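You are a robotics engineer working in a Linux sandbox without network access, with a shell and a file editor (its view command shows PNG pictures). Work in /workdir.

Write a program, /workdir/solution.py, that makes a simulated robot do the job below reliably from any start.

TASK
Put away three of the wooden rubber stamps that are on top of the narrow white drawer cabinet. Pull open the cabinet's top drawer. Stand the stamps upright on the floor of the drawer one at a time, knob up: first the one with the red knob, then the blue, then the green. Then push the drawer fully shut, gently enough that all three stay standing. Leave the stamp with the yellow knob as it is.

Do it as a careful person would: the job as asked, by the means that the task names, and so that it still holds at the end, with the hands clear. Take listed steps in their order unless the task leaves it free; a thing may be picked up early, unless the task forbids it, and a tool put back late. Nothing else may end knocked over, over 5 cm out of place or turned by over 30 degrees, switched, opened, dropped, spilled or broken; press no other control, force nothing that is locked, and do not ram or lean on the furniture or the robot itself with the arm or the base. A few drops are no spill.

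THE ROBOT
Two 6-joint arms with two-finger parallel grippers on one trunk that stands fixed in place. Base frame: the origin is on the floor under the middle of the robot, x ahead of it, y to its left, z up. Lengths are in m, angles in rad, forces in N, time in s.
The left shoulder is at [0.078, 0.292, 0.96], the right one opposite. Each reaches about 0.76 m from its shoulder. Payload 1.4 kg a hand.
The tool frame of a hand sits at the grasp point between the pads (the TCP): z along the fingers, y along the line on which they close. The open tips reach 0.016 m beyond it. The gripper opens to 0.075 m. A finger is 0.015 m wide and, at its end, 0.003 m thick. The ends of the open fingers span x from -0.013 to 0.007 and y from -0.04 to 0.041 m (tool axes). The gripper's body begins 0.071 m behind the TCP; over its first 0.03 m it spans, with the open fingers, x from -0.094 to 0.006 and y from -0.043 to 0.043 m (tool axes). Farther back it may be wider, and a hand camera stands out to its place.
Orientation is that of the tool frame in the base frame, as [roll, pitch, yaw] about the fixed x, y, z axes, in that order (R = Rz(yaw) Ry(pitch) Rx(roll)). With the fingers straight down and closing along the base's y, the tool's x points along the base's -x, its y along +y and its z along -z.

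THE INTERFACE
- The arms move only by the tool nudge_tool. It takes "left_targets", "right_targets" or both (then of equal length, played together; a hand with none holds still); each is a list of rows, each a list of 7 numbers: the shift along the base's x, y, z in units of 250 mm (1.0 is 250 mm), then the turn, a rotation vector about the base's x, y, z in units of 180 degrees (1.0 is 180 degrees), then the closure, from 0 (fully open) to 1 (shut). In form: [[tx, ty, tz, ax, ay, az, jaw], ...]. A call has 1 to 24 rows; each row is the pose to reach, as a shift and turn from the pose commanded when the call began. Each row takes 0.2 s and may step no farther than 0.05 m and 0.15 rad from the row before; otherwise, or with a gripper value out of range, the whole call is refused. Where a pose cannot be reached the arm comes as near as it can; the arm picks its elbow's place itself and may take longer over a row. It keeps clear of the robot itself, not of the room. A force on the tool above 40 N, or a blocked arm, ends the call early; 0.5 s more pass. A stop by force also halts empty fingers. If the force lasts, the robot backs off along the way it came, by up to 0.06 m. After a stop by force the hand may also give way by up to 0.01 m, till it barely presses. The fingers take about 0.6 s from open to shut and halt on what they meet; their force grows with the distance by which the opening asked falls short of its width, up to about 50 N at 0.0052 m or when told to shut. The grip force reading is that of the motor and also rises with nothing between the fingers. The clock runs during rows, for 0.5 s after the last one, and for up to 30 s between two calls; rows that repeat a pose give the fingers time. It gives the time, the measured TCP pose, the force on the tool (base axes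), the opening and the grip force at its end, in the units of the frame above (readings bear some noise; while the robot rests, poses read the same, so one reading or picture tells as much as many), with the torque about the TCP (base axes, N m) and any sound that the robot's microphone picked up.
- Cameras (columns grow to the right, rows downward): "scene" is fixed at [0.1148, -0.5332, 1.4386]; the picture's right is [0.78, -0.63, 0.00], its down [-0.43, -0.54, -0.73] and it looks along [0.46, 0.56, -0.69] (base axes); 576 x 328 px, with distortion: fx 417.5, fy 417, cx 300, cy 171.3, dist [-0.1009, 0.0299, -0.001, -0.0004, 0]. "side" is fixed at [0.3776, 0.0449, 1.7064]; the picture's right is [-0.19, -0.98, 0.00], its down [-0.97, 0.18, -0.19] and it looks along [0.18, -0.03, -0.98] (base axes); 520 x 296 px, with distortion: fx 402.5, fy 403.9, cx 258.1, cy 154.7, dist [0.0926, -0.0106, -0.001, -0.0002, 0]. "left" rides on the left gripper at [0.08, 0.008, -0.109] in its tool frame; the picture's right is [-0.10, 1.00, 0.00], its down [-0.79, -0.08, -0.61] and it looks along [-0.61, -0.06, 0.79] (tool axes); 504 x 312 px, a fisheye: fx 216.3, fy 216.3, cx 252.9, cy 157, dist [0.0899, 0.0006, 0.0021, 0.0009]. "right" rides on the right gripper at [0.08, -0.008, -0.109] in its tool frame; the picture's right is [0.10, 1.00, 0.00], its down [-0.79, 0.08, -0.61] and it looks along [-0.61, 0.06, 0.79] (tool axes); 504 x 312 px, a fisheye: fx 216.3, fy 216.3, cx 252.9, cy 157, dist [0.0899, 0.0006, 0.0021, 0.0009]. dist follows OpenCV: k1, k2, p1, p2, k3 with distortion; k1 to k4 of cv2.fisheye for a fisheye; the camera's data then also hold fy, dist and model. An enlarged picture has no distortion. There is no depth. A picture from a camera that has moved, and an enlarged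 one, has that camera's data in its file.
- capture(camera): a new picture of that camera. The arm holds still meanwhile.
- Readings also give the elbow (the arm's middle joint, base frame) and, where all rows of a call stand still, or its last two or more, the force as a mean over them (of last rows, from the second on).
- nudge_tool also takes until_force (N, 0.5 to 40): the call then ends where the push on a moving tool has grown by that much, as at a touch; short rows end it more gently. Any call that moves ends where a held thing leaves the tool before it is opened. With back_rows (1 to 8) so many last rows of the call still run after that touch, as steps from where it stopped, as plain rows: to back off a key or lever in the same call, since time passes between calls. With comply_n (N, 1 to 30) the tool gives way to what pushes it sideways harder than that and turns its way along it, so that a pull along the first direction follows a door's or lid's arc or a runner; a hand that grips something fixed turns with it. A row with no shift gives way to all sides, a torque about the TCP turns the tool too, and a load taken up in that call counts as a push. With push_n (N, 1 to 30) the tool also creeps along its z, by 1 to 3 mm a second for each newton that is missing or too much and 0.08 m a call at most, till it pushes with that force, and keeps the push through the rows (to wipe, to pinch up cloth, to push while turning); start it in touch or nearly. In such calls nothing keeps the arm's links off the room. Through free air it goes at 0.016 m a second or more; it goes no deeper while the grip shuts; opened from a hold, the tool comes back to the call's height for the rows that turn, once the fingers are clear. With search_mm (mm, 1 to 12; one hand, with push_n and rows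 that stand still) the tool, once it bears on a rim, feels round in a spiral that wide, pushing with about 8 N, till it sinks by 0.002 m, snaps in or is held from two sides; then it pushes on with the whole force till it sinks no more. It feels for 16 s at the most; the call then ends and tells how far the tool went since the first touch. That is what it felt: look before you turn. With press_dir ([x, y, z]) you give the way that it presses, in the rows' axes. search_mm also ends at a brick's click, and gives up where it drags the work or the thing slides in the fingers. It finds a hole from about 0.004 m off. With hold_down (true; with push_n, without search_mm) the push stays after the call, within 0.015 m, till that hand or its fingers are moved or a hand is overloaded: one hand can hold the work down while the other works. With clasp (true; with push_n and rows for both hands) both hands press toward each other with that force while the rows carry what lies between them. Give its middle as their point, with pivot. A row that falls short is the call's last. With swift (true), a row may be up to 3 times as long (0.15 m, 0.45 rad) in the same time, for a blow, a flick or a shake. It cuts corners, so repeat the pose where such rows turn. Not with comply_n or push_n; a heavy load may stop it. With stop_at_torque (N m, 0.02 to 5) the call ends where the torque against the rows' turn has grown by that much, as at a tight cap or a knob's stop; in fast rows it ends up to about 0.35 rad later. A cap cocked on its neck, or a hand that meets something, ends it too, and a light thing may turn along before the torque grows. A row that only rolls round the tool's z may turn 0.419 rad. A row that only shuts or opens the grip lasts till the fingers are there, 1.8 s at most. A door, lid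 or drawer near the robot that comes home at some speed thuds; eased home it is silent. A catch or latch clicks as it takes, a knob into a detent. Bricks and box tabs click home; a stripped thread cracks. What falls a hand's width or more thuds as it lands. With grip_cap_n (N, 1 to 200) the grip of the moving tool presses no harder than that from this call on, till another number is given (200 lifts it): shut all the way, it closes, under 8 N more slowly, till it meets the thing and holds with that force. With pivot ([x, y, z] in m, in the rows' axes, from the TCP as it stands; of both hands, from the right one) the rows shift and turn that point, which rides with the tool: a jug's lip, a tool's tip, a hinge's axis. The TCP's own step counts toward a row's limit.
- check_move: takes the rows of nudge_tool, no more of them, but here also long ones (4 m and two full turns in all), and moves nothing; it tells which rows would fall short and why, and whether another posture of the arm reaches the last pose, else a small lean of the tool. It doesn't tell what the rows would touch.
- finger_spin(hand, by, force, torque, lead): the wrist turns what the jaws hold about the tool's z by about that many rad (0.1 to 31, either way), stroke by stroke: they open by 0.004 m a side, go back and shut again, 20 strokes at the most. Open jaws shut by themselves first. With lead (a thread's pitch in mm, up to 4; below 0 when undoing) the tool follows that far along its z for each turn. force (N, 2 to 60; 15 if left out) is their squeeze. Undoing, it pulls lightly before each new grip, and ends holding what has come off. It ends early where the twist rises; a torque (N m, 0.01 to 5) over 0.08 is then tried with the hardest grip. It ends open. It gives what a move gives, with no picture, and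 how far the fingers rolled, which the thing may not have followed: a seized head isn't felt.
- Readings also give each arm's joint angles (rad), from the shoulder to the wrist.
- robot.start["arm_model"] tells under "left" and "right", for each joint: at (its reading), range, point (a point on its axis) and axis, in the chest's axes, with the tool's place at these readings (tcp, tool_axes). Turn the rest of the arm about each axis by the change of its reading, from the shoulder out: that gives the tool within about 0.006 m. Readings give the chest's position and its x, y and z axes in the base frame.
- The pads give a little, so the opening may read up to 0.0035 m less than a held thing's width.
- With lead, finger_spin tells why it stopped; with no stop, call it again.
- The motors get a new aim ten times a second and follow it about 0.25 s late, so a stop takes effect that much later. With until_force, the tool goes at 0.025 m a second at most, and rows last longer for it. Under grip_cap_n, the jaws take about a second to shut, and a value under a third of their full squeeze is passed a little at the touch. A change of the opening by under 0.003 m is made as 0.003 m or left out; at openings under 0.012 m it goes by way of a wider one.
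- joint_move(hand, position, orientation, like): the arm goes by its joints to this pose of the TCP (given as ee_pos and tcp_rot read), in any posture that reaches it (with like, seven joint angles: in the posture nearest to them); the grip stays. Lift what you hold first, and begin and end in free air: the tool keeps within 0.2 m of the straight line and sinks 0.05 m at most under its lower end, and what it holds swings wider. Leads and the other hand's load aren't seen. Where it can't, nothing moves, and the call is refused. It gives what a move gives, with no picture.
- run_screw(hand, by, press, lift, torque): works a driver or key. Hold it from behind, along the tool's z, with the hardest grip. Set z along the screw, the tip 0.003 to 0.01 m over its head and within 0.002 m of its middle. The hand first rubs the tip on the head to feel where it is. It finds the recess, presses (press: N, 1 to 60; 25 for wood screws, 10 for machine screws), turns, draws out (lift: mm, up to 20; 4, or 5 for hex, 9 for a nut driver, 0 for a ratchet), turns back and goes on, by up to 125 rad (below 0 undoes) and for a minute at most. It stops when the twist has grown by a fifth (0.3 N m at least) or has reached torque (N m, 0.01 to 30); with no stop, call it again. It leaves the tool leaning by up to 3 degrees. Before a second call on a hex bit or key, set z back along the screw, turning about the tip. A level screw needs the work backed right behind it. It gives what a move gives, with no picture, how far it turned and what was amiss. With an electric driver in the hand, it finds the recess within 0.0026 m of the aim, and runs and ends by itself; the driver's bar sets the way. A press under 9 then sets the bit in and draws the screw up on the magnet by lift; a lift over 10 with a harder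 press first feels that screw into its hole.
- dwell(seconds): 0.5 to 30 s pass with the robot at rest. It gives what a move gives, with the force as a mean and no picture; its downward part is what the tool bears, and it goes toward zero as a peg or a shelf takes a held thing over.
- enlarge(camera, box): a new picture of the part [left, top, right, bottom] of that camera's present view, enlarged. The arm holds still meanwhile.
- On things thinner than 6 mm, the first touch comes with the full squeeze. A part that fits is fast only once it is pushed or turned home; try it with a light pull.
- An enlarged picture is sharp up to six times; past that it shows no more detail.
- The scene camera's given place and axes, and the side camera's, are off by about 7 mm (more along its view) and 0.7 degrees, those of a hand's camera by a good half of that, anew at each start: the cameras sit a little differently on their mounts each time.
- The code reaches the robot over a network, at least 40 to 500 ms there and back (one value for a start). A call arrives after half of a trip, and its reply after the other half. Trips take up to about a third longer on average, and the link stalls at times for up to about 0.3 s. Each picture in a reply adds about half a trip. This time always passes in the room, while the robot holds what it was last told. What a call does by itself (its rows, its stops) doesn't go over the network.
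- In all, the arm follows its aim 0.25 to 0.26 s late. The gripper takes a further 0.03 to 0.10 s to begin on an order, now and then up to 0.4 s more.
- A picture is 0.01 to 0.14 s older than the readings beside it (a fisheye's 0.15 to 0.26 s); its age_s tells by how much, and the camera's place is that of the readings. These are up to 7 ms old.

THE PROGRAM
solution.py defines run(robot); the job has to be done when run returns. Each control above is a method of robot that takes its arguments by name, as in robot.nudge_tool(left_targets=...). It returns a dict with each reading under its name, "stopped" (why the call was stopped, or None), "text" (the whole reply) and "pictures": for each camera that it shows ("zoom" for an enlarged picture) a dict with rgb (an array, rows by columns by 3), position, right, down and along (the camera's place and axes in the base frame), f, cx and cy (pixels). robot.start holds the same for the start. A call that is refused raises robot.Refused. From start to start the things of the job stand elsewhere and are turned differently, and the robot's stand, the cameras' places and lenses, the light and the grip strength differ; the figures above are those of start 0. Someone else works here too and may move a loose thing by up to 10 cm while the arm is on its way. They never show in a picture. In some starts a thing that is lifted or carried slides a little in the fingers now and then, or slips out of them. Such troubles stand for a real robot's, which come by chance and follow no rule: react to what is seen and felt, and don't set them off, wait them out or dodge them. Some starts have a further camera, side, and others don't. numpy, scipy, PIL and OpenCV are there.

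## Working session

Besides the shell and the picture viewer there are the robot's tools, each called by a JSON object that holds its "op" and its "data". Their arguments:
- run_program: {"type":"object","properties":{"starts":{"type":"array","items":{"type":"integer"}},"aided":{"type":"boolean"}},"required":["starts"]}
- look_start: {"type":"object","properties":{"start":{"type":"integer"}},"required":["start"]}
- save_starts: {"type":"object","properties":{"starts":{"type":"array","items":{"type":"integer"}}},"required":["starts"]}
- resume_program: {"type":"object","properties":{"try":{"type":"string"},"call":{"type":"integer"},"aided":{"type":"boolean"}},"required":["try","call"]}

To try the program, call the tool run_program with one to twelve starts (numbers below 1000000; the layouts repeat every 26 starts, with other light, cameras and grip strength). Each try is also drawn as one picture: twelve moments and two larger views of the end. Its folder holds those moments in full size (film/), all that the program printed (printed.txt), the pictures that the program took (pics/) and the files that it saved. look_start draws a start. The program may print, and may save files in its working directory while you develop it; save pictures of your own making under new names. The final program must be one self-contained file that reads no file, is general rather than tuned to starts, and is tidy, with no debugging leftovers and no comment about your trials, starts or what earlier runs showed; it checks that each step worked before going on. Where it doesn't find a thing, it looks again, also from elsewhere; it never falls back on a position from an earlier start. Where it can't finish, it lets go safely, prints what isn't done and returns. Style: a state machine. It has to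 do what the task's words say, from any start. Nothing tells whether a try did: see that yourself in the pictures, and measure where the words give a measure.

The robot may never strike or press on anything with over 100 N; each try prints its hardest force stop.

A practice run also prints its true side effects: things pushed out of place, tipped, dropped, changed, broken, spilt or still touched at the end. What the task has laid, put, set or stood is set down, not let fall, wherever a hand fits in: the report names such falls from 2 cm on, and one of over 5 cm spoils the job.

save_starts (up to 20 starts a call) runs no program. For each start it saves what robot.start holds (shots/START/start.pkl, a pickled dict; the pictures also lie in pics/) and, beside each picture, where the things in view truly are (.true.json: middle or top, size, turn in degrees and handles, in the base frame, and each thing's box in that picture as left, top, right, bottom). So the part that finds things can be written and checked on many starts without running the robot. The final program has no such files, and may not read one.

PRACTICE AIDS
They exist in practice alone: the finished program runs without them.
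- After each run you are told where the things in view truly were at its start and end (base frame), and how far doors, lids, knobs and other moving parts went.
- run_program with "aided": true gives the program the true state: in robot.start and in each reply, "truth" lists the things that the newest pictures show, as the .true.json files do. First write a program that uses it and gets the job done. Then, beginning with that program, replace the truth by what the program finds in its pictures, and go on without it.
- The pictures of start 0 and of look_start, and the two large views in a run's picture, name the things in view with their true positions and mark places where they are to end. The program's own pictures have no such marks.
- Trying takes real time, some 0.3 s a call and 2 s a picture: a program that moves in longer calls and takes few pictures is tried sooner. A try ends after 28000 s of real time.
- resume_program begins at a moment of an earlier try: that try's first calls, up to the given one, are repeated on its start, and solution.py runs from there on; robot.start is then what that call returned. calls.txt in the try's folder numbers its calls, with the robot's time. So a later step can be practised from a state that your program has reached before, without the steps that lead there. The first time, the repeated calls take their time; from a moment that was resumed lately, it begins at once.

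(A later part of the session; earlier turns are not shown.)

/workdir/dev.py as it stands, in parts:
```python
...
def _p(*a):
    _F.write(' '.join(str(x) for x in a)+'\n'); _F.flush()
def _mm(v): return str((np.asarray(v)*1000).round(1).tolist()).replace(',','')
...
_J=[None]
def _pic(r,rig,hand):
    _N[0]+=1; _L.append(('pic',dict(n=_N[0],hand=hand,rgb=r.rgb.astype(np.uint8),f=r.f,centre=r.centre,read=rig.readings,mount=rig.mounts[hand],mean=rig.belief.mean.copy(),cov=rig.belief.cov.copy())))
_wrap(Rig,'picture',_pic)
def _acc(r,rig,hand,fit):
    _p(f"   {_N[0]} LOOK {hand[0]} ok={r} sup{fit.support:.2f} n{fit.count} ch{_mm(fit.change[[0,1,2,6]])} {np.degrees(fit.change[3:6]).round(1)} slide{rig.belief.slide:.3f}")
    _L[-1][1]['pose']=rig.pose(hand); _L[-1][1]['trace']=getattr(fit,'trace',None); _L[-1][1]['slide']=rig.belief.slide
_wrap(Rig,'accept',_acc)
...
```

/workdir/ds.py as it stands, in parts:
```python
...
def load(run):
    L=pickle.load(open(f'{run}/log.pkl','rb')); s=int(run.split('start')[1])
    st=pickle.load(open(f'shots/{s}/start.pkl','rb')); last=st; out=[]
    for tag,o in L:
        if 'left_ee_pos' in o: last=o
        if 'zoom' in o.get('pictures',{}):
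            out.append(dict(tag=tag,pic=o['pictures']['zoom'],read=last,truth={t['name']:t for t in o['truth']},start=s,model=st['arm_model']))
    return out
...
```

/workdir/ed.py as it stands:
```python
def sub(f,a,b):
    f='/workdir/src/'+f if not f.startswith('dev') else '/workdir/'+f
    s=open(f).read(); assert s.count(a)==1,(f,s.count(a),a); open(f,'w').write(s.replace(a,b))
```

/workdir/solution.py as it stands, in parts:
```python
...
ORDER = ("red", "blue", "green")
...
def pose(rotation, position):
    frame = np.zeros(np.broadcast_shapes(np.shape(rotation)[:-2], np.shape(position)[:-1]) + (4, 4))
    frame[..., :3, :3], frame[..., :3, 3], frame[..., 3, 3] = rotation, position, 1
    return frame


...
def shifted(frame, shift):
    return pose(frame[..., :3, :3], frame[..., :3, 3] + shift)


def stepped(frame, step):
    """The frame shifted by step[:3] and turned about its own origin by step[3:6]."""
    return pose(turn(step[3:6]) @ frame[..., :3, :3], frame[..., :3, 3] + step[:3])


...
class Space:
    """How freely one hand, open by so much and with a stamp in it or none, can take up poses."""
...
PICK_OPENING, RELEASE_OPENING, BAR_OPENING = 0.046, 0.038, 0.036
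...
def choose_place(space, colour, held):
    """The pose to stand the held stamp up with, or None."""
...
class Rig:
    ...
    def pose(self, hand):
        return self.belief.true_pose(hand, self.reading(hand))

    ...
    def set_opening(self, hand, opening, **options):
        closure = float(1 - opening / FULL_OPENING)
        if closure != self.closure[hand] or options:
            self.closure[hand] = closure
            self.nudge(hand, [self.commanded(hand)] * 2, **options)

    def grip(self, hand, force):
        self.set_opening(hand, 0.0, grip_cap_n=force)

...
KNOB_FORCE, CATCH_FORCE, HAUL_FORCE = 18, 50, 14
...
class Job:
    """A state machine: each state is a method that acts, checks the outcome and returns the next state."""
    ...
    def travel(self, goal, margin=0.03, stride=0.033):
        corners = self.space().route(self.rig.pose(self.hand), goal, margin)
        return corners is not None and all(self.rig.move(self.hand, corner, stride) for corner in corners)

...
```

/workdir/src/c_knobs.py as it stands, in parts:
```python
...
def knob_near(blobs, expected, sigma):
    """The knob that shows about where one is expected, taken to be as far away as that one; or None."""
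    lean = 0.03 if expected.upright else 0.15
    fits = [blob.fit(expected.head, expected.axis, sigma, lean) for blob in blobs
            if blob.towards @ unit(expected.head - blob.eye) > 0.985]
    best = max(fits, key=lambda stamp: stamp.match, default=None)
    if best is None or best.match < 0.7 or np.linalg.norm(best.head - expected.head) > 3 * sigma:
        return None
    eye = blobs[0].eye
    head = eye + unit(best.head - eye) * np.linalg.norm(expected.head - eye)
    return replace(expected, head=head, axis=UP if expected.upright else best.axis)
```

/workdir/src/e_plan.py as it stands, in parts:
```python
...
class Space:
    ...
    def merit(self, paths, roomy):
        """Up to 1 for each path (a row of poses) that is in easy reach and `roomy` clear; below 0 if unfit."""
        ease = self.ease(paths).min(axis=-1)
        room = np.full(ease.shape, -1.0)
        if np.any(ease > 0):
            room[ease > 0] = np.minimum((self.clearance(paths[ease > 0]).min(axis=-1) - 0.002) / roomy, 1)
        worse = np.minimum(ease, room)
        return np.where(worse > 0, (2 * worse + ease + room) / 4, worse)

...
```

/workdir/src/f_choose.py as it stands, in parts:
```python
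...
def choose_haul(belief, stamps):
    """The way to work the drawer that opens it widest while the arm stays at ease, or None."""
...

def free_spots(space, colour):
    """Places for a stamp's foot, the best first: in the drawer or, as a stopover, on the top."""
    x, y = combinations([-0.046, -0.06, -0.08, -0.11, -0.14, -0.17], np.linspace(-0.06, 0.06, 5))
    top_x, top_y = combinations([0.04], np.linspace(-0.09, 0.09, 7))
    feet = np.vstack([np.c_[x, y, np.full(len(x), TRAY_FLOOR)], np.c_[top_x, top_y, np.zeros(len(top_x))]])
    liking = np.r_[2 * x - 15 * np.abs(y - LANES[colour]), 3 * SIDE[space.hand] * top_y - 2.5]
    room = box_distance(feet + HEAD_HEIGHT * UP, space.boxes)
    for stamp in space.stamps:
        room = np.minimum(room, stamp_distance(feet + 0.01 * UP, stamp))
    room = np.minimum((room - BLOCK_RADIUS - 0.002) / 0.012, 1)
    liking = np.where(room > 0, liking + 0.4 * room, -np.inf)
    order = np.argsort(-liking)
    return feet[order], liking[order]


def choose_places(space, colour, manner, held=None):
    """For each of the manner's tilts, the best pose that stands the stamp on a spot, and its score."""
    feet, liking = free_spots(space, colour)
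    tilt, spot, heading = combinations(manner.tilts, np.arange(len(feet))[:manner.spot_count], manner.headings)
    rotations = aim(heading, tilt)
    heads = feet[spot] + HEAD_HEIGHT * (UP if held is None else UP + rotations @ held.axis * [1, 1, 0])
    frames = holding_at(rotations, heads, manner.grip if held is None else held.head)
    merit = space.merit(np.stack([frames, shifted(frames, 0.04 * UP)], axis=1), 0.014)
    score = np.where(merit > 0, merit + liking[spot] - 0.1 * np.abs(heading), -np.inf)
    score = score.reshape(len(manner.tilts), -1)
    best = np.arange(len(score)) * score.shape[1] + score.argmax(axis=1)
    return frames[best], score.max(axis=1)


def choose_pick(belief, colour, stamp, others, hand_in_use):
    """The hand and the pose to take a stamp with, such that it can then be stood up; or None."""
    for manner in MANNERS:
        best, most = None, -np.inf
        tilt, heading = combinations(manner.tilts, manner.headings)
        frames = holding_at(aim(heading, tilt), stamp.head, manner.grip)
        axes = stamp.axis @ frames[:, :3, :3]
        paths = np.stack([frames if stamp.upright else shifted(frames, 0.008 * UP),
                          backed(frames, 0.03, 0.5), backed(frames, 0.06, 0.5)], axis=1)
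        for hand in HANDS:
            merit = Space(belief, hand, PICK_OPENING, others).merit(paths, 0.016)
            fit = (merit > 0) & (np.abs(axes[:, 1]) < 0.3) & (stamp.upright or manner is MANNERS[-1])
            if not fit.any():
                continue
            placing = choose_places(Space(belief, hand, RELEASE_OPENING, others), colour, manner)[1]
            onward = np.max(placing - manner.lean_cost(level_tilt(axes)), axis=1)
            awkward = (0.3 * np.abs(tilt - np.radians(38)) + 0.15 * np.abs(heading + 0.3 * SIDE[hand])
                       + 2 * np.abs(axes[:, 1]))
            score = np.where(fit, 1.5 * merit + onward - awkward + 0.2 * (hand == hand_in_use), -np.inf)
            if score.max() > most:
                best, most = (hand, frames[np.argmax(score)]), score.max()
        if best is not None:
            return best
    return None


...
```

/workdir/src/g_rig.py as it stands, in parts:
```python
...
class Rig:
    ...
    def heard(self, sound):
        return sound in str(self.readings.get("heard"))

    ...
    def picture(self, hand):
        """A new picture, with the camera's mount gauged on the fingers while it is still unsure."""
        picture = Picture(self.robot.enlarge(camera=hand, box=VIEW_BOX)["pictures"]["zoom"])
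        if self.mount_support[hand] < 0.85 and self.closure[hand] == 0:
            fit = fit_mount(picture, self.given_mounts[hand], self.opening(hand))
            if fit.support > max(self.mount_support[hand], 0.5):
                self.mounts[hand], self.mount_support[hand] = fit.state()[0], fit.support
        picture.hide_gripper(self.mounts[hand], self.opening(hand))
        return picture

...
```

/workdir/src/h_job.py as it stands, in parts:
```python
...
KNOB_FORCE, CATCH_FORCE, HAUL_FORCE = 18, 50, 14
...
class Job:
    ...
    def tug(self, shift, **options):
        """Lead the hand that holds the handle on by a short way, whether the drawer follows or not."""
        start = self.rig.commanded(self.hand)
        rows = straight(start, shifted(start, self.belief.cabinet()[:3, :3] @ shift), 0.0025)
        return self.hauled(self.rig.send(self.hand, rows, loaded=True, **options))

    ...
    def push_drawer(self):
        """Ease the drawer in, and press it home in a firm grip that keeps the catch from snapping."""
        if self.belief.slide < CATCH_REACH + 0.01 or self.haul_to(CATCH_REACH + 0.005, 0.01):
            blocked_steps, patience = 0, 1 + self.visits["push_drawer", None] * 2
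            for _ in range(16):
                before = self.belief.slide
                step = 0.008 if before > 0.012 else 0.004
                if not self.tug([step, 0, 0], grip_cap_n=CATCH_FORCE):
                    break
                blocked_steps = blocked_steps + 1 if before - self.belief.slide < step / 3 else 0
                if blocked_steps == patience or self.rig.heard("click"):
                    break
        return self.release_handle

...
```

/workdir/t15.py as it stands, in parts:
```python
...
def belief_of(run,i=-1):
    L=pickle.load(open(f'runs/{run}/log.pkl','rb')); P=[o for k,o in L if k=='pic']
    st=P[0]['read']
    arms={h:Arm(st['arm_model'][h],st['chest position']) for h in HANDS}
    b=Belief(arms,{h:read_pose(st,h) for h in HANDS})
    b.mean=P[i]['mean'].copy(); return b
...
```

```bash
cd /workdir; export OMP_NUM_THREADS=1; cat > t18.py <<'EOF'
from tp import *
import sys
out={}
for run in sorted(glob.glob('runs/01[5-7]_*')):
    run=run[5:]
    L=pickle.load(open(f'runs/{run}/log.pkl','rb')); P=[o for k,o in L if k=='pic']
    b=belief_of(run,4); h=choose_haul(b,[]); print(run,h.hand,np.degrees(h.lean).round(),np.degrees(h.pitches).round(),round(h.width,2))
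EOF
python t18.py > h_old.txt
cat > e1.py <<'EOF'
from ed import sub
sub('e_plan.py','''        return np.where(worse > 0, (2 * worse + ease + room) / 4, worse)''','''        return np.minimum((2 * worse + ease + room) / 4, 1.5 * worse)''')
sub('f_choose.py','''def free_spots(''','''def reward(merit):
    return np.where(merit > 0, 0.7 * np.log(np.maximum(merit, 1e-9)), -np.inf)


def free_spots(''')
sub('f_choose.py','''    score = np.where(merit > 0, merit + liking[spot] - 0.1 * np.abs(heading), -np.inf)
    score = score.reshape(len(manner.tilts), -1)
''','''    score = (reward(merit) + liking[spot] - 0.1 * np.abs(heading)).reshape(len(manner.tilts), -1)
''')
sub('f_choose.py','''np.where(fit, 1.5 * merit + onward''','''np.where(fit, 1.5 * reward(merit) + onward''')
sub('c_knobs.py','best.match < 0.7 or','best.match < 0.6 or')
sub('g_rig.py','''        """A new picture, with the camera's mount gauged on the fingers while it is still unsure."""
''','''        """A picture at rest, with the camera's mount gauged on the fingers while it is still unsure."""
        self.readings = self.robot.dwell(seconds=0.5)
''')
sub('h_job.py','''            blocked_steps, patience = 0, 1 + self.visits["push_drawer", None] * 2
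''','''            blocked_steps, patience, clicked = 0, 1 + self.visits["push_drawer", None] * 2, False
''')
sub('h_job.py','''                if not self.tug([step, 0, 0], grip_cap_n=CATCH_FORCE):
                    break
''','''                if not self.tug([step, 0, 0], grip_cap_n=CATCH_FORCE) or clicked:
                    break
                clicked = self.rig.heard("click")
''')
sub('h_job.py','''                if blocked_steps == patience or self.rig.heard("click"):''','''                if blocked_steps == patience:''')
sub('dev.py','''def _pic(r,rig,hand):
    _N[0]+=1;''','''def _pic(r,rig,hand):
    o=[x for k,x in _L if k=='nudge']
    if o:
        d=np.subtract(rig.readings[hand+'_ee_pos'],o[-1][hand+'_ee_pos'])
        if np.abs(d).max()>0.0007: _p('      CREEP',_mm(d))
    _N[0]+=2;''')
sub('dev.py',"_L.append(('pic',dict(","_L.append(('pic',dict(")
EOF
python e1.py; python t18.py > h_new.txt; diff h_old.txt h_new.txt; cat h_new.txt | wc -l; python t16.py | head -5; python tp.py | head -4; sh mk.sh
```

```text
22
[ 0.6551 -0.0075  0.6205  0.0275  0.2535]
88 [15, 59]
98 [15, 69]
103 [38, 70]
r[15, 60]->[-15, 57][-60, -60, -104] lean3 r2 (0.7s)
None(0s)
r[23, 63]->[7, 57][-60, 0, -104] lean6 r2 (0.5s)
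l[-7, 66]->[15, 60][-60, 60, -104] lean6 r2 (0.5s)
r[23, 63]->[7, 57][-60, 0, -104] lean6 r2 (0.9s)
```

{"op": "run_program", "data": {"starts": [130,156,182,42,43]}}

```text
start 130: the program ran to its end; ended at 234 s after 150 calls; force stops 0; side effects: none; picture: runs/018_start130/film.png
truly, at the start (base frame, m): top drawer middle [0.765, -0.02, 0.537], slid to 0.0 (shut 0.0, open 0.315); thanks stamp middle [0.733, 0.088, 0.648], turned -155.0 degrees; for you stamp middle [0.681, -0.015, 0.648], turned 4.0 degrees; hello stamp middle [0.701, -0.087, 0.648], turned -146.0 degrees; wooden gift tag middle [0.46, 0.355, 0.741], turned -85.0 degrees; green-backed scouring sponge middle [0.58, 0.225, 0.756]; wooden gift tag middle [0.465, 0.45, 0.741], turned -96.0 degrees; paint brush middle [0.63, 0.296, 0.745], turned 3.0 degrees; wooden plaque middle [0.59, 0.385, 0.743], turned -86.0 degrees
truly, at the end (base frame, m): top drawer middle [0.764, -0.02, 0.537], slid to 0.0007 (shut 0.0, open 0.315); thanks stamp middle [0.848, 0.039, 0.543], turned -132.0 degrees; for you stamp middle [0.82, -0.023, 0.543], turned 5.0 degrees; hello stamp middle [0.857, -0.082, 0.543], turned -169.0 degrees; wooden gift tag middle [0.46, 0.355, 0.741], turned -85.0 degrees; wooden gift tag middle [0.465, 0.45, 0.741], turned -96.0 degrees; green-backed scouring sponge middle [0.58, 0.225, 0.756]; wooden plaque middle [0.59, 0.385, 0.743], turned -86.0 degrees; paper folding stick middle [0.485, 0.575, 0.743], turned -4.0 degrees; paint brush middle [0.63, 0.296, 0.745], turned 3.0 degrees; eraser middle [0.6, 0.51, 0.745], turned -22.0 degrees; glue stick cap middle [0.605, 0.585, 0.816], turned -90.0 degrees; glue stick middle [0.605, 0.585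, 0.778], turned -90.0 degrees; paint pot lid middle [0.72, 0.235, 0.776], turned -90.0 degrees; paint pot middle [0.72, 0.235, 0.76], turned -90.0 degrees
truly, parts that move: top drawer slides from 0 (shut) to 315 (open) mm: 0 at the start, 0 to 251.1 on the way, 0.7 at the end; second drawer slides from 0 (shut) to 315 (open) mm: 0 at the start, 0 to 0 on the way, 0 at the end; third drawer slides from 0 (shut) to 315 (open) mm: 0 at the start, 0 to 0 on the way, 0 at the end; fourth drawer slides from 0 (shut) to 315 (open) mm: 0 at the start, 0 to 0 on the way, 0 at the end; gold ink pad lid turns from 0 (shut) to 120 (open) degrees: -0 at the start, -0 to -0 on the way, -0 at the end; fifth drawer slides from 0 (shut) to 315 (open) mm: 0 at the start, 0 to 0 on the way, 0 at the end
The red, blue and green stamps stand in the top drawer, and it is shut.

start 156: the program ran to its end; ended at 252 s after 157 calls; force stops 0; side effects: none; picture: runs/018_start156/film.png
truly, at the start (base frame, m): top drawer middle [0.765, -0.02, 0.537], slid to 0.0 (shut 0.0, open 0.315); thanks stamp middle [0.733, 0.088, 0.648], turned -155.0 degrees; for you stamp middle [0.681, -0.015, 0.648], turned 4.0 degrees; hello stamp middle [0.701, -0.087, 0.648], turned -146.0 degrees; green-backed scouring sponge middle [0.58, 0.225, 0.756]; wooden gift tag middle [0.46, 0.355, 0.741], turned -85.0 degrees; wooden gift tag middle [0.465, 0.45, 0.741], turned -96.0 degrees; paint brush middle [0.63, 0.296, 0.745], turned 3.0 degrees; wooden plaque middle [0.59, 0.385, 0.743], turned -86.0 degrees; paint pot lid middle [0.72, 0.235, 0.776], turned -90.0 degrees; paint pot middle [0.72, 0.235, 0.76], turned -90.0 degrees
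truly, at the end (base frame, m): top drawer middle [0.764, -0.02, 0.537], slid to 0.0005 (shut 0.0, open 0.315); thanks stamp middle [0.849, 0.033, 0.543], turned -130.0 degrees; for you stamp middle [0.833, -0.015, 0.543], turned 4.0 degrees; hello stamp middle [0.848, -0.08, 0.543], turned -176.0 degrees; wooden gift tag middle [0.46, 0.355, 0.741], turned -85.0 degrees; wooden gift tag middle [0.465, 0.45, 0.741], turned -96.0 degrees; green-backed scouring sponge middle [0.58, 0.225, 0.756]; wooden plaque middle [0.59, 0.385, 0.743], turned -86.0 degrees; paper folding stick middle [0.485, 0.575, 0.743], turned -4.0 degrees; paint brush middle [0.63, 0.296, 0.745], turned 3.0 degrees; eraser middle [0.6, 0.51, 0.745], turned -22.0 degrees; glue stick cap middle [0.605, 0.585, 0.816], turned -90.0 degrees; glue stick middle [0.605, 0.585, 0.778], turned -90.0 degrees; paint pot lid middle [0.72, 0.235, 0.776], turned -90.0 degrees
truly, parts that move: top drawer slides from 0 (shut) to 315 (open) mm: 0 at the start, 0 to 253.9 on the way, 0.5 at the end; second drawer slides from 0 (shut) to 315 (open) mm: 0 at the start, 0 to 0 on the way, 0 at the end; third drawer slides from 0 (shut) to 315 (open) mm: 0 at the start, 0 to 0 on the way, 0 at the end; fourth drawer slides from 0 (shut) to 315 (open) mm: 0 at the start, 0 to 0 on the way, 0 at the end; gold ink pad lid turns from 0 (shut) to 120 (open) degrees: -0 at the start, -0 to -0 on the way, -0 at the end
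The red, blue and green stamps stand in the top drawer, and it is shut.

start 182: the program ran to its end; ended at 249 s after 152 calls; force stops 0; side effects: none; picture: runs/018_start182/film.png
truly, at the start (base frame, m): top drawer middle [0.765, -0.02, 0.537], slid to 0.0 (shut 0.0, open 0.315); thanks stamp middle [0.733, 0.088, 0.648], turned -155.0 degrees; for you stamp middle [0.681, -0.015, 0.648], turned 4.0 degrees; hello stamp middle [0.701, -0.087, 0.648], turned -146.0 degrees; green-backed scouring sponge middle [0.58, 0.225, 0.756]; wooden gift tag middle [0.46, 0.355, 0.741], turned -85.0 degrees; wooden gift tag middle [0.465, 0.45, 0.741], turned -96.0 degrees; paint brush middle [0.63, 0.296, 0.745], turned 3.0 degrees; wooden plaque middle [0.59, 0.385, 0.743], turned -86.0 degrees; paint pot lid middle [0.72, 0.235, 0.776], turned -90.0 degrees; paint pot middle [0.72, 0.235, 0.76], turned -90.0 degrees; eraser middle [0.6, 0.51, 0.745], turned -22.0 degrees; paper folding stick middle [0.485, 0.575, 0.743], turned -4.0 degrees
truly, at the end (base frame, m): top drawer middle [0.764, -0.02, 0.537], slid to 0.0005 (shut 0.0, open 0.315); thanks stamp middle [0.844, 0.038, 0.543], turned -132.0 degrees; for you stamp middle [0.843, -0.021, 0.543], turned 19.0 degrees; hello stamp middle [0.848, -0.08, 0.543], turned -176.0 degrees; wooden gift tag middle [0.46, 0.355, 0.741], turned -85.0 degrees; wooden gift tag middle [0.465, 0.45, 0.741], turned -96.0 degrees; green-backed scouring sponge middle [0.58, 0.225, 0.756]; wooden plaque middle [0.59, 0.385, 0.743], turned -86.0 degrees; paper folding stick middle [0.485, 0.575, 0.743], turned -4.0 degrees; paint brush middle [0.63, 0.296, 0.745], turned 3.0 degrees; eraser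 middle [0.6, 0.51, 0.745], turned -22.0 degrees; glue stick cap middle [0.605, 0.585, 0.816], turned -90.0 degrees; glue stick middle [0.605, 0.585, 0.778], turned -90.0 degrees; paint pot lid middle [0.72, 0.235, 0.776], turned -90.0 degrees; paper strip middle [0.5, 0.686, 0.74], its own corners [[0.402, 0.722, 0.74], [0.595, 0.64, 0.74], [0.599, 0.649, 0.74], [0.406, 0.731, 0.74]], 100% lying open
truly, parts that move: top drawer slides from 0 (shut) to 315 (open) mm: 0 at the start, 0 to 252.9 on the way, 0.5 at the end; second drawer slides from 0 (shut) to 315 (open) mm: 0 at the start, 0 to 0 on the way, 0 at the end; third drawer slides from 0 (shut) to 315 (open) mm: 0 at the start, 0 to 0 on the way, 0 at the end; fourth drawer slides from 0 (shut) to 315 (open) mm: 0 at the start, 0 to 0 on the way, 0 at the end; gold ink pad lid turns from 0 (shut) to 120 (open) degrees: -0 at the start, -0 to -0 on the way, -0 at the end; fifth drawer slides from 0 (shut) to 315 (open) mm: 0 at the start, 0 to 0 on the way, 0 at the end
The red, blue and green stamps stand in the top drawer, and it is shut.

start 42: the program ran to its end; ended at 220 s after 139 calls; force stops 0; side effects: none; picture: runs/018_start42/film.png
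truly, at the start (base frame, m): top drawer middle [0.715, 0.08, 0.537], slid to 0.0 (shut 0.0, open 0.315); thanks stamp middle [0.618, 0.204, 0.648], turned 0.0 degrees; for you stamp middle [0.617, 0.06, 0.648], turned 169.0 degrees; hello stamp middle [0.643, -0.046, 0.648], turned 17.0 degrees; green-backed scouring sponge middle [0.53, 0.325, 0.756]; wooden gift tag middle [0.41, 0.455, 0.741], turned -85.0 degrees; paint brush middle [0.58, 0.396, 0.745], turned 3.0 degrees; paint pot lid middle [0.67, 0.335, 0.776], turned -90.0 degrees; paint pot middle [0.67, 0.335, 0.76], turned -90.0 degrees; wooden plaque middle [0.54, 0.485, 0.743], turned -86.0 degrees; wooden gift tag middle [0.415, 0.55, 0.741], turned -96.0 degrees; rinsing jar middle [0.77, 0.335, 0.782], turned -90.0 degrees; eraser middle [0.55, 0.61, 0.745], turned -22.0 degrees
truly, at the end (base frame, m): top drawer middle [0.715, 0.08, 0.537], slid to 0.0 (shut 0.0, open 0.315); thanks stamp middle [0.815, 0.14, 0.543], turned 0.0 degrees; for you stamp middle [0.796, 0.08, 0.543], turned -176.0 degrees; hello stamp middle [0.75, 0.021, 0.543], turned 2.0 degrees; wooden gift tag middle [0.41, 0.455, 0.741], turned -85.0 degrees; green-backed scouring sponge middle [0.53, 0.325, 0.756]; wooden gift tag middle [0.415, 0.55, 0.741], turned -96.0 degrees; wooden plaque middle [0.54, 0.485, 0.743], turned -86.0 degrees; paint brush middle [0.58, 0.396, 0.745], turned 3.0 degrees; paint pot lid middle [0.67, 0.335, 0.776], turned -90.0 degrees; paint pot middle [0.67, 0.335, 0.76], turned -90.0 degrees; eraser middle [0.55, 0.61, 0.745], turned -22.0 degrees; paper folding stick middle [0.435, 0.675, 0.743], turned -4.0 degrees; glue stick cap middle [0.555, 0.685, 0.816], turned -90.0 degrees
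truly, parts that move: top drawer slides from 0 (shut) to 315 (open) mm: 0 at the start, 0 to 259.8 on the way, 0 at the end; second drawer slides from 0 (shut) to 315 (open) mm: 0 at the start, 0 to 0 on the way, 0 at the end; third drawer slides from 0 (shut) to 315 (open) mm: 0 at the start, 0 to 0 on the way, 0 at the end; fourth drawer slides from 0 (shut) to 315 (open) mm: 0 at the start, 0 to 0 on the way, 0 at the end; gold ink pad lid turns from 0 (shut) to 120 (open) degrees: -0 at the start, -0 to -0 on the way, -0 at the end; fifth drawer slides from 0 (shut) to 315 (open) mm: 0 at the start, 0 to 0 on the way, 0 at the end
The red, blue and green stamps stand in the top drawer, and it is shut.

start 43: the program ran to its end; ended at 257 s after 140 calls; force stops 0; side effects: none; picture: runs/018_start43/film.png
truly, at the start (base frame, m): top drawer middle [0.665, 0.03, 0.537], slid to 0.0 (shut 0.0, open 0.315); thanks stamp middle [0.573, 0.078, 0.648], turned 105.0 degrees; for you stamp middle [0.623, -0.014, 0.648], turned 70.0 degrees; hello stamp middle [0.64, -0.081, 0.648], turned 138.0 degrees; green-backed scouring sponge middle [0.48, 0.275, 0.756]; paint brush middle [0.53, 0.346, 0.745], turned 3.0 degrees; paint pot lid middle [0.62, 0.285, 0.776], turned -90.0 degrees; wooden gift tag middle [0.36, 0.405, 0.741], turned -85.0 degrees; paint pot middle [0.62, 0.285, 0.76], turned -90.0 degrees; wooden plaque middle [0.49, 0.435, 0.743], turned -86.0 degrees; wooden gift tag middle [0.365, 0.5, 0.741], turned -96.0 degrees; rinsing jar middle [0.72, 0.285, 0.782], turned -90.0 degrees; gold ink pad lid middle [0.69, 0.417, 0.755], turned to -0.0 degrees (shut 0.0, open 120.0); gold ink pad middle [0.694, 0.417, 0.746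], turned -90.0 degrees; eraser middle [0.5, 0.56, 0.745], turned -22.0 degrees; cup of clean water middle [0.787, 0.338, 0.77], turned -90.0 degrees
truly, at the end (base frame, m): top drawer middle [0.664, 0.03, 0.537], slid to 0.0002 (shut 0.0, open 0.315); thanks stamp middle [0.721, 0.092, 0.543], turned 135.0 degrees; for you stamp middle [0.629, 0.034, 0.543], turned 55.0 degrees; hello stamp middle [0.725, -0.029, 0.543], turned 85.0 degrees; wooden gift tag middle [0.36, 0.405, 0.741], turned -85.0 degrees; green-backed scouring sponge middle [0.48, 0.275, 0.756]; wooden gift tag middle [0.365, 0.5, 0.741], turned -96.0 degrees; wooden plaque middle [0.49, 0.435, 0.743], turned -86.0 degrees; paint brush middle [0.53, 0.346, 0.745], turned 3.0 degrees; paint pot lid middle [0.62, 0.285, 0.776], turned -90.0 degrees; paint pot middle [0.62, 0.285, 0.76], turned -90.0 degrees; eraser middle [0.5, 0.56, 0.745], turned -22.0 degrees; paper folding stick middle [0.385, 0.625, 0.743], turned -4.0 degrees; glue stick cap middle [0.505, 0.635, 0.816], turned -90.0 degrees; glue stick middle [0.505, 0.635, 0.778], turned -90.0 degrees; gold ink pad lid middle [0.69, 0.417, 0.755], turned to -0.0 degrees (shut 0.0, open 120.0)
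truly, parts that move: top drawer slides from 0 (shut) to 315 (open) mm: 0 at the start, 0 to 219.9 on the way, 0.2 at the end; gold ink pad lid turns from 0 (shut) to 120 (open) degrees: -0 at the start, -0 to -0 on the way, -0 at the end; second drawer slides from 0 (shut) to 315 (open) mm: 0 at the start, 0 to 0 on the way, 0 at the end; third drawer slides from 0 (shut) to 315 (open) mm: 0 at the start, 0 to 0 on the way, 0 at the end; fourth drawer slides from 0 (shut) to 315 (open) mm: 0 at the start, 0 to 0 on the way, 0 at the end
The red, blue and green stamps stand in the top drawer, and it is shut.
```

```bash
cd /workdir; python sm.py 018; grep -c CREEP runs/018*/log.txt; grep -h -A1 CREEP runs/018*/log.txt | grep -v '^--' | cut -c1-110 | head -60; awk '/== push_drawer/{f=1} f' runs/018_start130/log.txt | grep -v miss | cut -c1-200 | head -16
```

```text
018_start130 {} F {} C {'approach': 7, 'set_down': 4, 'back_off': 4}
018_start156 {} F {} C {'set_down': 5, 'back_off': 3}
018_start182 {} F {'release_handle': 23, 'push_drawer': 24} C {}
018_start42 {} F {'release_handle': 21} C {'take_handle': 7}
018_start43 {} F {} C {'take_handle': 5}
runs/018_start130/log.txt:5
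runs/018_start156/log.txt:6
runs/018_start182/log.txt:4
runs/018_start42/log.txt:1
runs/018_start43/log.txt:2
      CREEP [-0.1 -1.0 0.5]
   58 LOOK l ok=True sup0.62 n138 ch[-0.6 2.0 -0.7 -0.0] [0.1 0.1 0.1] slide0.252
      CREEP [0.5 -0.2 1.2]
   70 LOOK l ok=True sup0.82 n335 ch[0.5 1.9 -2.1 -0.0] [ 0.1  0.  -0. ] slide0.252
      CREEP [0.6 -0.9 -0.1]
   104 LOOK r ok=True sup0.76 n229 ch[-0.6 1.8 -0.6 0.0] [0.2 0.1 0.1] slide0.254
      CREEP [-0.9 -0.4 -1.1]
   108 LOOK r ok=True sup0.69 n193 ch[-1.9 -1.3 0.1 -0.0] [0.1 0.1 0.1] slide0.254
      CREEP [1.1 0.5 1.0]
   148 LOOK r ok=True sup0.64 n355 ch[1.5 -0.8 -0.7 -6.8] [ 0.  -0.2 -0.1] slide-0.002
      CREEP [0.0 0.9 -0.1]
   8 LOOK r ok=True sup0.92 n274 ch[-2.3 10.3 6.1 0.0] [ 5.2 -2.2 -4.6] slide0.000
      CREEP [0.4 1.0 0.1]
   48 LOOK l ok=True sup0.94 n28 ch[0.1 0.9 -1.5 0.0] [-0.  -0.1 -0. ] slide0.255
      CREEP [1.6 0.5 2.7]
   81 LOOK r ok=True sup0.49 n206 ch[-2.3 -0.5 -0.8 -0.0] [ 0.1 -0.1  0.1] slide0.255
      CREEP [0.9 -0.2 1.4]
   102 LOOK r ok=True sup0.93 n307 ch[-1.5 -0.5 -0.1 0.0] [ 0.  -0.1  0.1] slide0.255
      CREEP [-0.4 -0.1 -1.3]
   106 LOOK r ok=True sup0.86 n171 ch[-0.2 1.8 0.9 0.1] [0.1 0.1 0.2] slide0.255
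      CREEP [-2.9 -0.4 -4.2]
   110 LOOK r ok=True sup0.81 n182 ch[-3.5 -3.2 0.9 -0.3] [-0.1  0.1 -0. ] slide0.255
      CREEP [0.6 0.1 1.2]
   46 LOOK l ok=True sup0.54 n120 ch[1.9 -0.9 -0.3 -0.0] [ 0.1  0.1 -0.1] slide0.254
      CREEP [0.7 0.2 -0.1]
   83 LOOK l ok=True sup0.68 n152 ch[-1.2 3.1 0.2 -0.0] [ 0.  -0.1  0. ] slide0.254
      CREEP [2.2 1.0 3.5]
   108 LOOK r ok=True sup0.79 n192 ch[-2.6 -3.3 0.8 -0.3] [-0.   0.1  0. ] slide0.254
      CREEP [-0.1 -0.4 -1.4]
   130 LOOK r ok=True sup0.80 n161 ch[-0.3 -1.7 -1.0 0.1] [-0.2  0.   0. ] slide0.254
      CREEP [-0.1 -1.0 0.1]
   54 LOOK l ok=True sup0.70 n122 ch[1.1 1.5 0.5 -0.1] [ 0.1  0.  -0. ] slide0.263
      CREEP [0.5 -1.1 -0.3]
   66 LOOK r ok=True sup0.95 n327 ch[-1.5 2.7 1.0 0.1] [ 0.2 -0.2 -0.1] slide0.223
      CREEP [1.2 1.7 0.7]
   108 LOOK r ok=True sup0.84 n154 ch[-0.5 0.4 0.1 0.0] [ 0.2  0.1 -0. ] slide0.222
== push_drawer None right 
   135 t212.2 r n22 d[215.9 5.2 -3.4] at[-77.0 2.7 -71.6] F[-5 -1  6] w0.0118 c0  
   136 t213.7 r n4 d[8.0 0.2 0.0] at[-70.2 2.8 -71.9] F[-11  -5  10] w0.0113 c0 {'grip_cap_n': 50} 
   137 t215.1 r n4 d[8.0 0.2 0.0] at[-61.4 2.8 -72.3] F[-12  -5  11] w0.0113 c0 {'grip_cap_n': 50} 
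   138 t216.6 r n4 d[8.0 0.2 0.0] at[-53.4 3.4 -72.0] F[-7 -2  6] w0.0113 c0 {'grip_cap_n': 50} 
   139 t218.0 r n4 d[8.0 0.2 0.0] at[-44.3 3.7 -72.6] F[-5  0  3] w0.0113 c3 {'grip_cap_n': 50} 
   140 t219.0 r n2 d[4.0 0.1 0.0] at[-39.1 3.9 -72.7] F[-2  0  2] w0.0113 c3 {'grip_cap_n': 50} 
   141 t220.1 r n2 d[4.0 0.1 0.0] at[-34.9 4.2 -72.8] F[ 3  3 -1] w0.0113 c4 {'grip_cap_n': 50} 
   142 t221.1 r n2 d[4.0 0.1 0.0] at[-31.8 4.6 -73.6] F[-2  2  1] w0.0113 c6 {'grip_cap_n': 50}  heard: click
   143 t222.2 r n2 d[4.0 0.1 0.0] at[-29.3 5.4 -75.0] F[-11  -4   8] w0.0113 c6 {'grip_cap_n': 50} 
== release_handle None right 
   144 t223.2 r n2 d[-3.4 6.5 -0.3] at[-29.7 6.0 -75.1] F[-8 -3  5] w0.0113 c7  
   145 t224.5 r n2 d[0.0 0.0 0.0] at[-28.3 6.9 -73.1] F[-5 -2  4] w0.0363 c2  
   146 t226.5 r n7 d[-14.6 4.2 69.3] at[-52.5 5.0 -16.0] F[-2 -2 -3] w0.0363 c11  
== gauge_drawer None right 
      CREEP [1.1 0.5 1.0]
```

```bash
cd /workdir; cat > x_fault.py <<'EOF'


_carry0=Job.carry
_done=set()
def _carry(job):
    rig,hand=job.rig,job.hand
    h=int(abs(rig.robot.start['right_ee_pos'][0]*1e4+rig.robot.start['left_ee_pos'][2]*1e4))
    colour=ORDER[h%3]; kind=KINDS[(h//3)%len(KINDS)]
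    if job.colour!=colour or job.visits['carry',colour]>1: return _carry0(job)
    here=rig.pose(hand)
    space=Space(job.belief,hand,RELEASE_OPENING,job.others); goal=choose_place(space,colour,job.held)
    if kind=='lift': tgt=shifted(here,[0,0,0.015])
    if kind=='edge': tgt=shifted(here,[-0.003-here[0,3],0,0])
    if kind=='high': tgt=shifted(goal,[0,0,here[2,3]-goal[2,3]])
    if kind=='mid': tgt=shifted(goal,[0,0,0.06])
    if kind=='tilt': tgt=stepped(here,np.r_[0,0,0.02,0.6*(1 if h%2 else -1),0.3,0])
    job.travel(tgt,margin=0.013,stride=0.016)
    print('FAULT',colour,kind,_mm(rig.pose(hand)[:3,3])); _p('FAULT',colour,kind)
    rig.set_opening(hand,0.045); rig.grip(hand,KNOB_FORCE)
    return job.back_off
_carry.__name__='carry'
Job.carry=_carry
KINDS=['edge','high','mid','tilt']
EOF
cat src/*.py dev.py x_fault.py > solution.py
```

```text
(no output)
```

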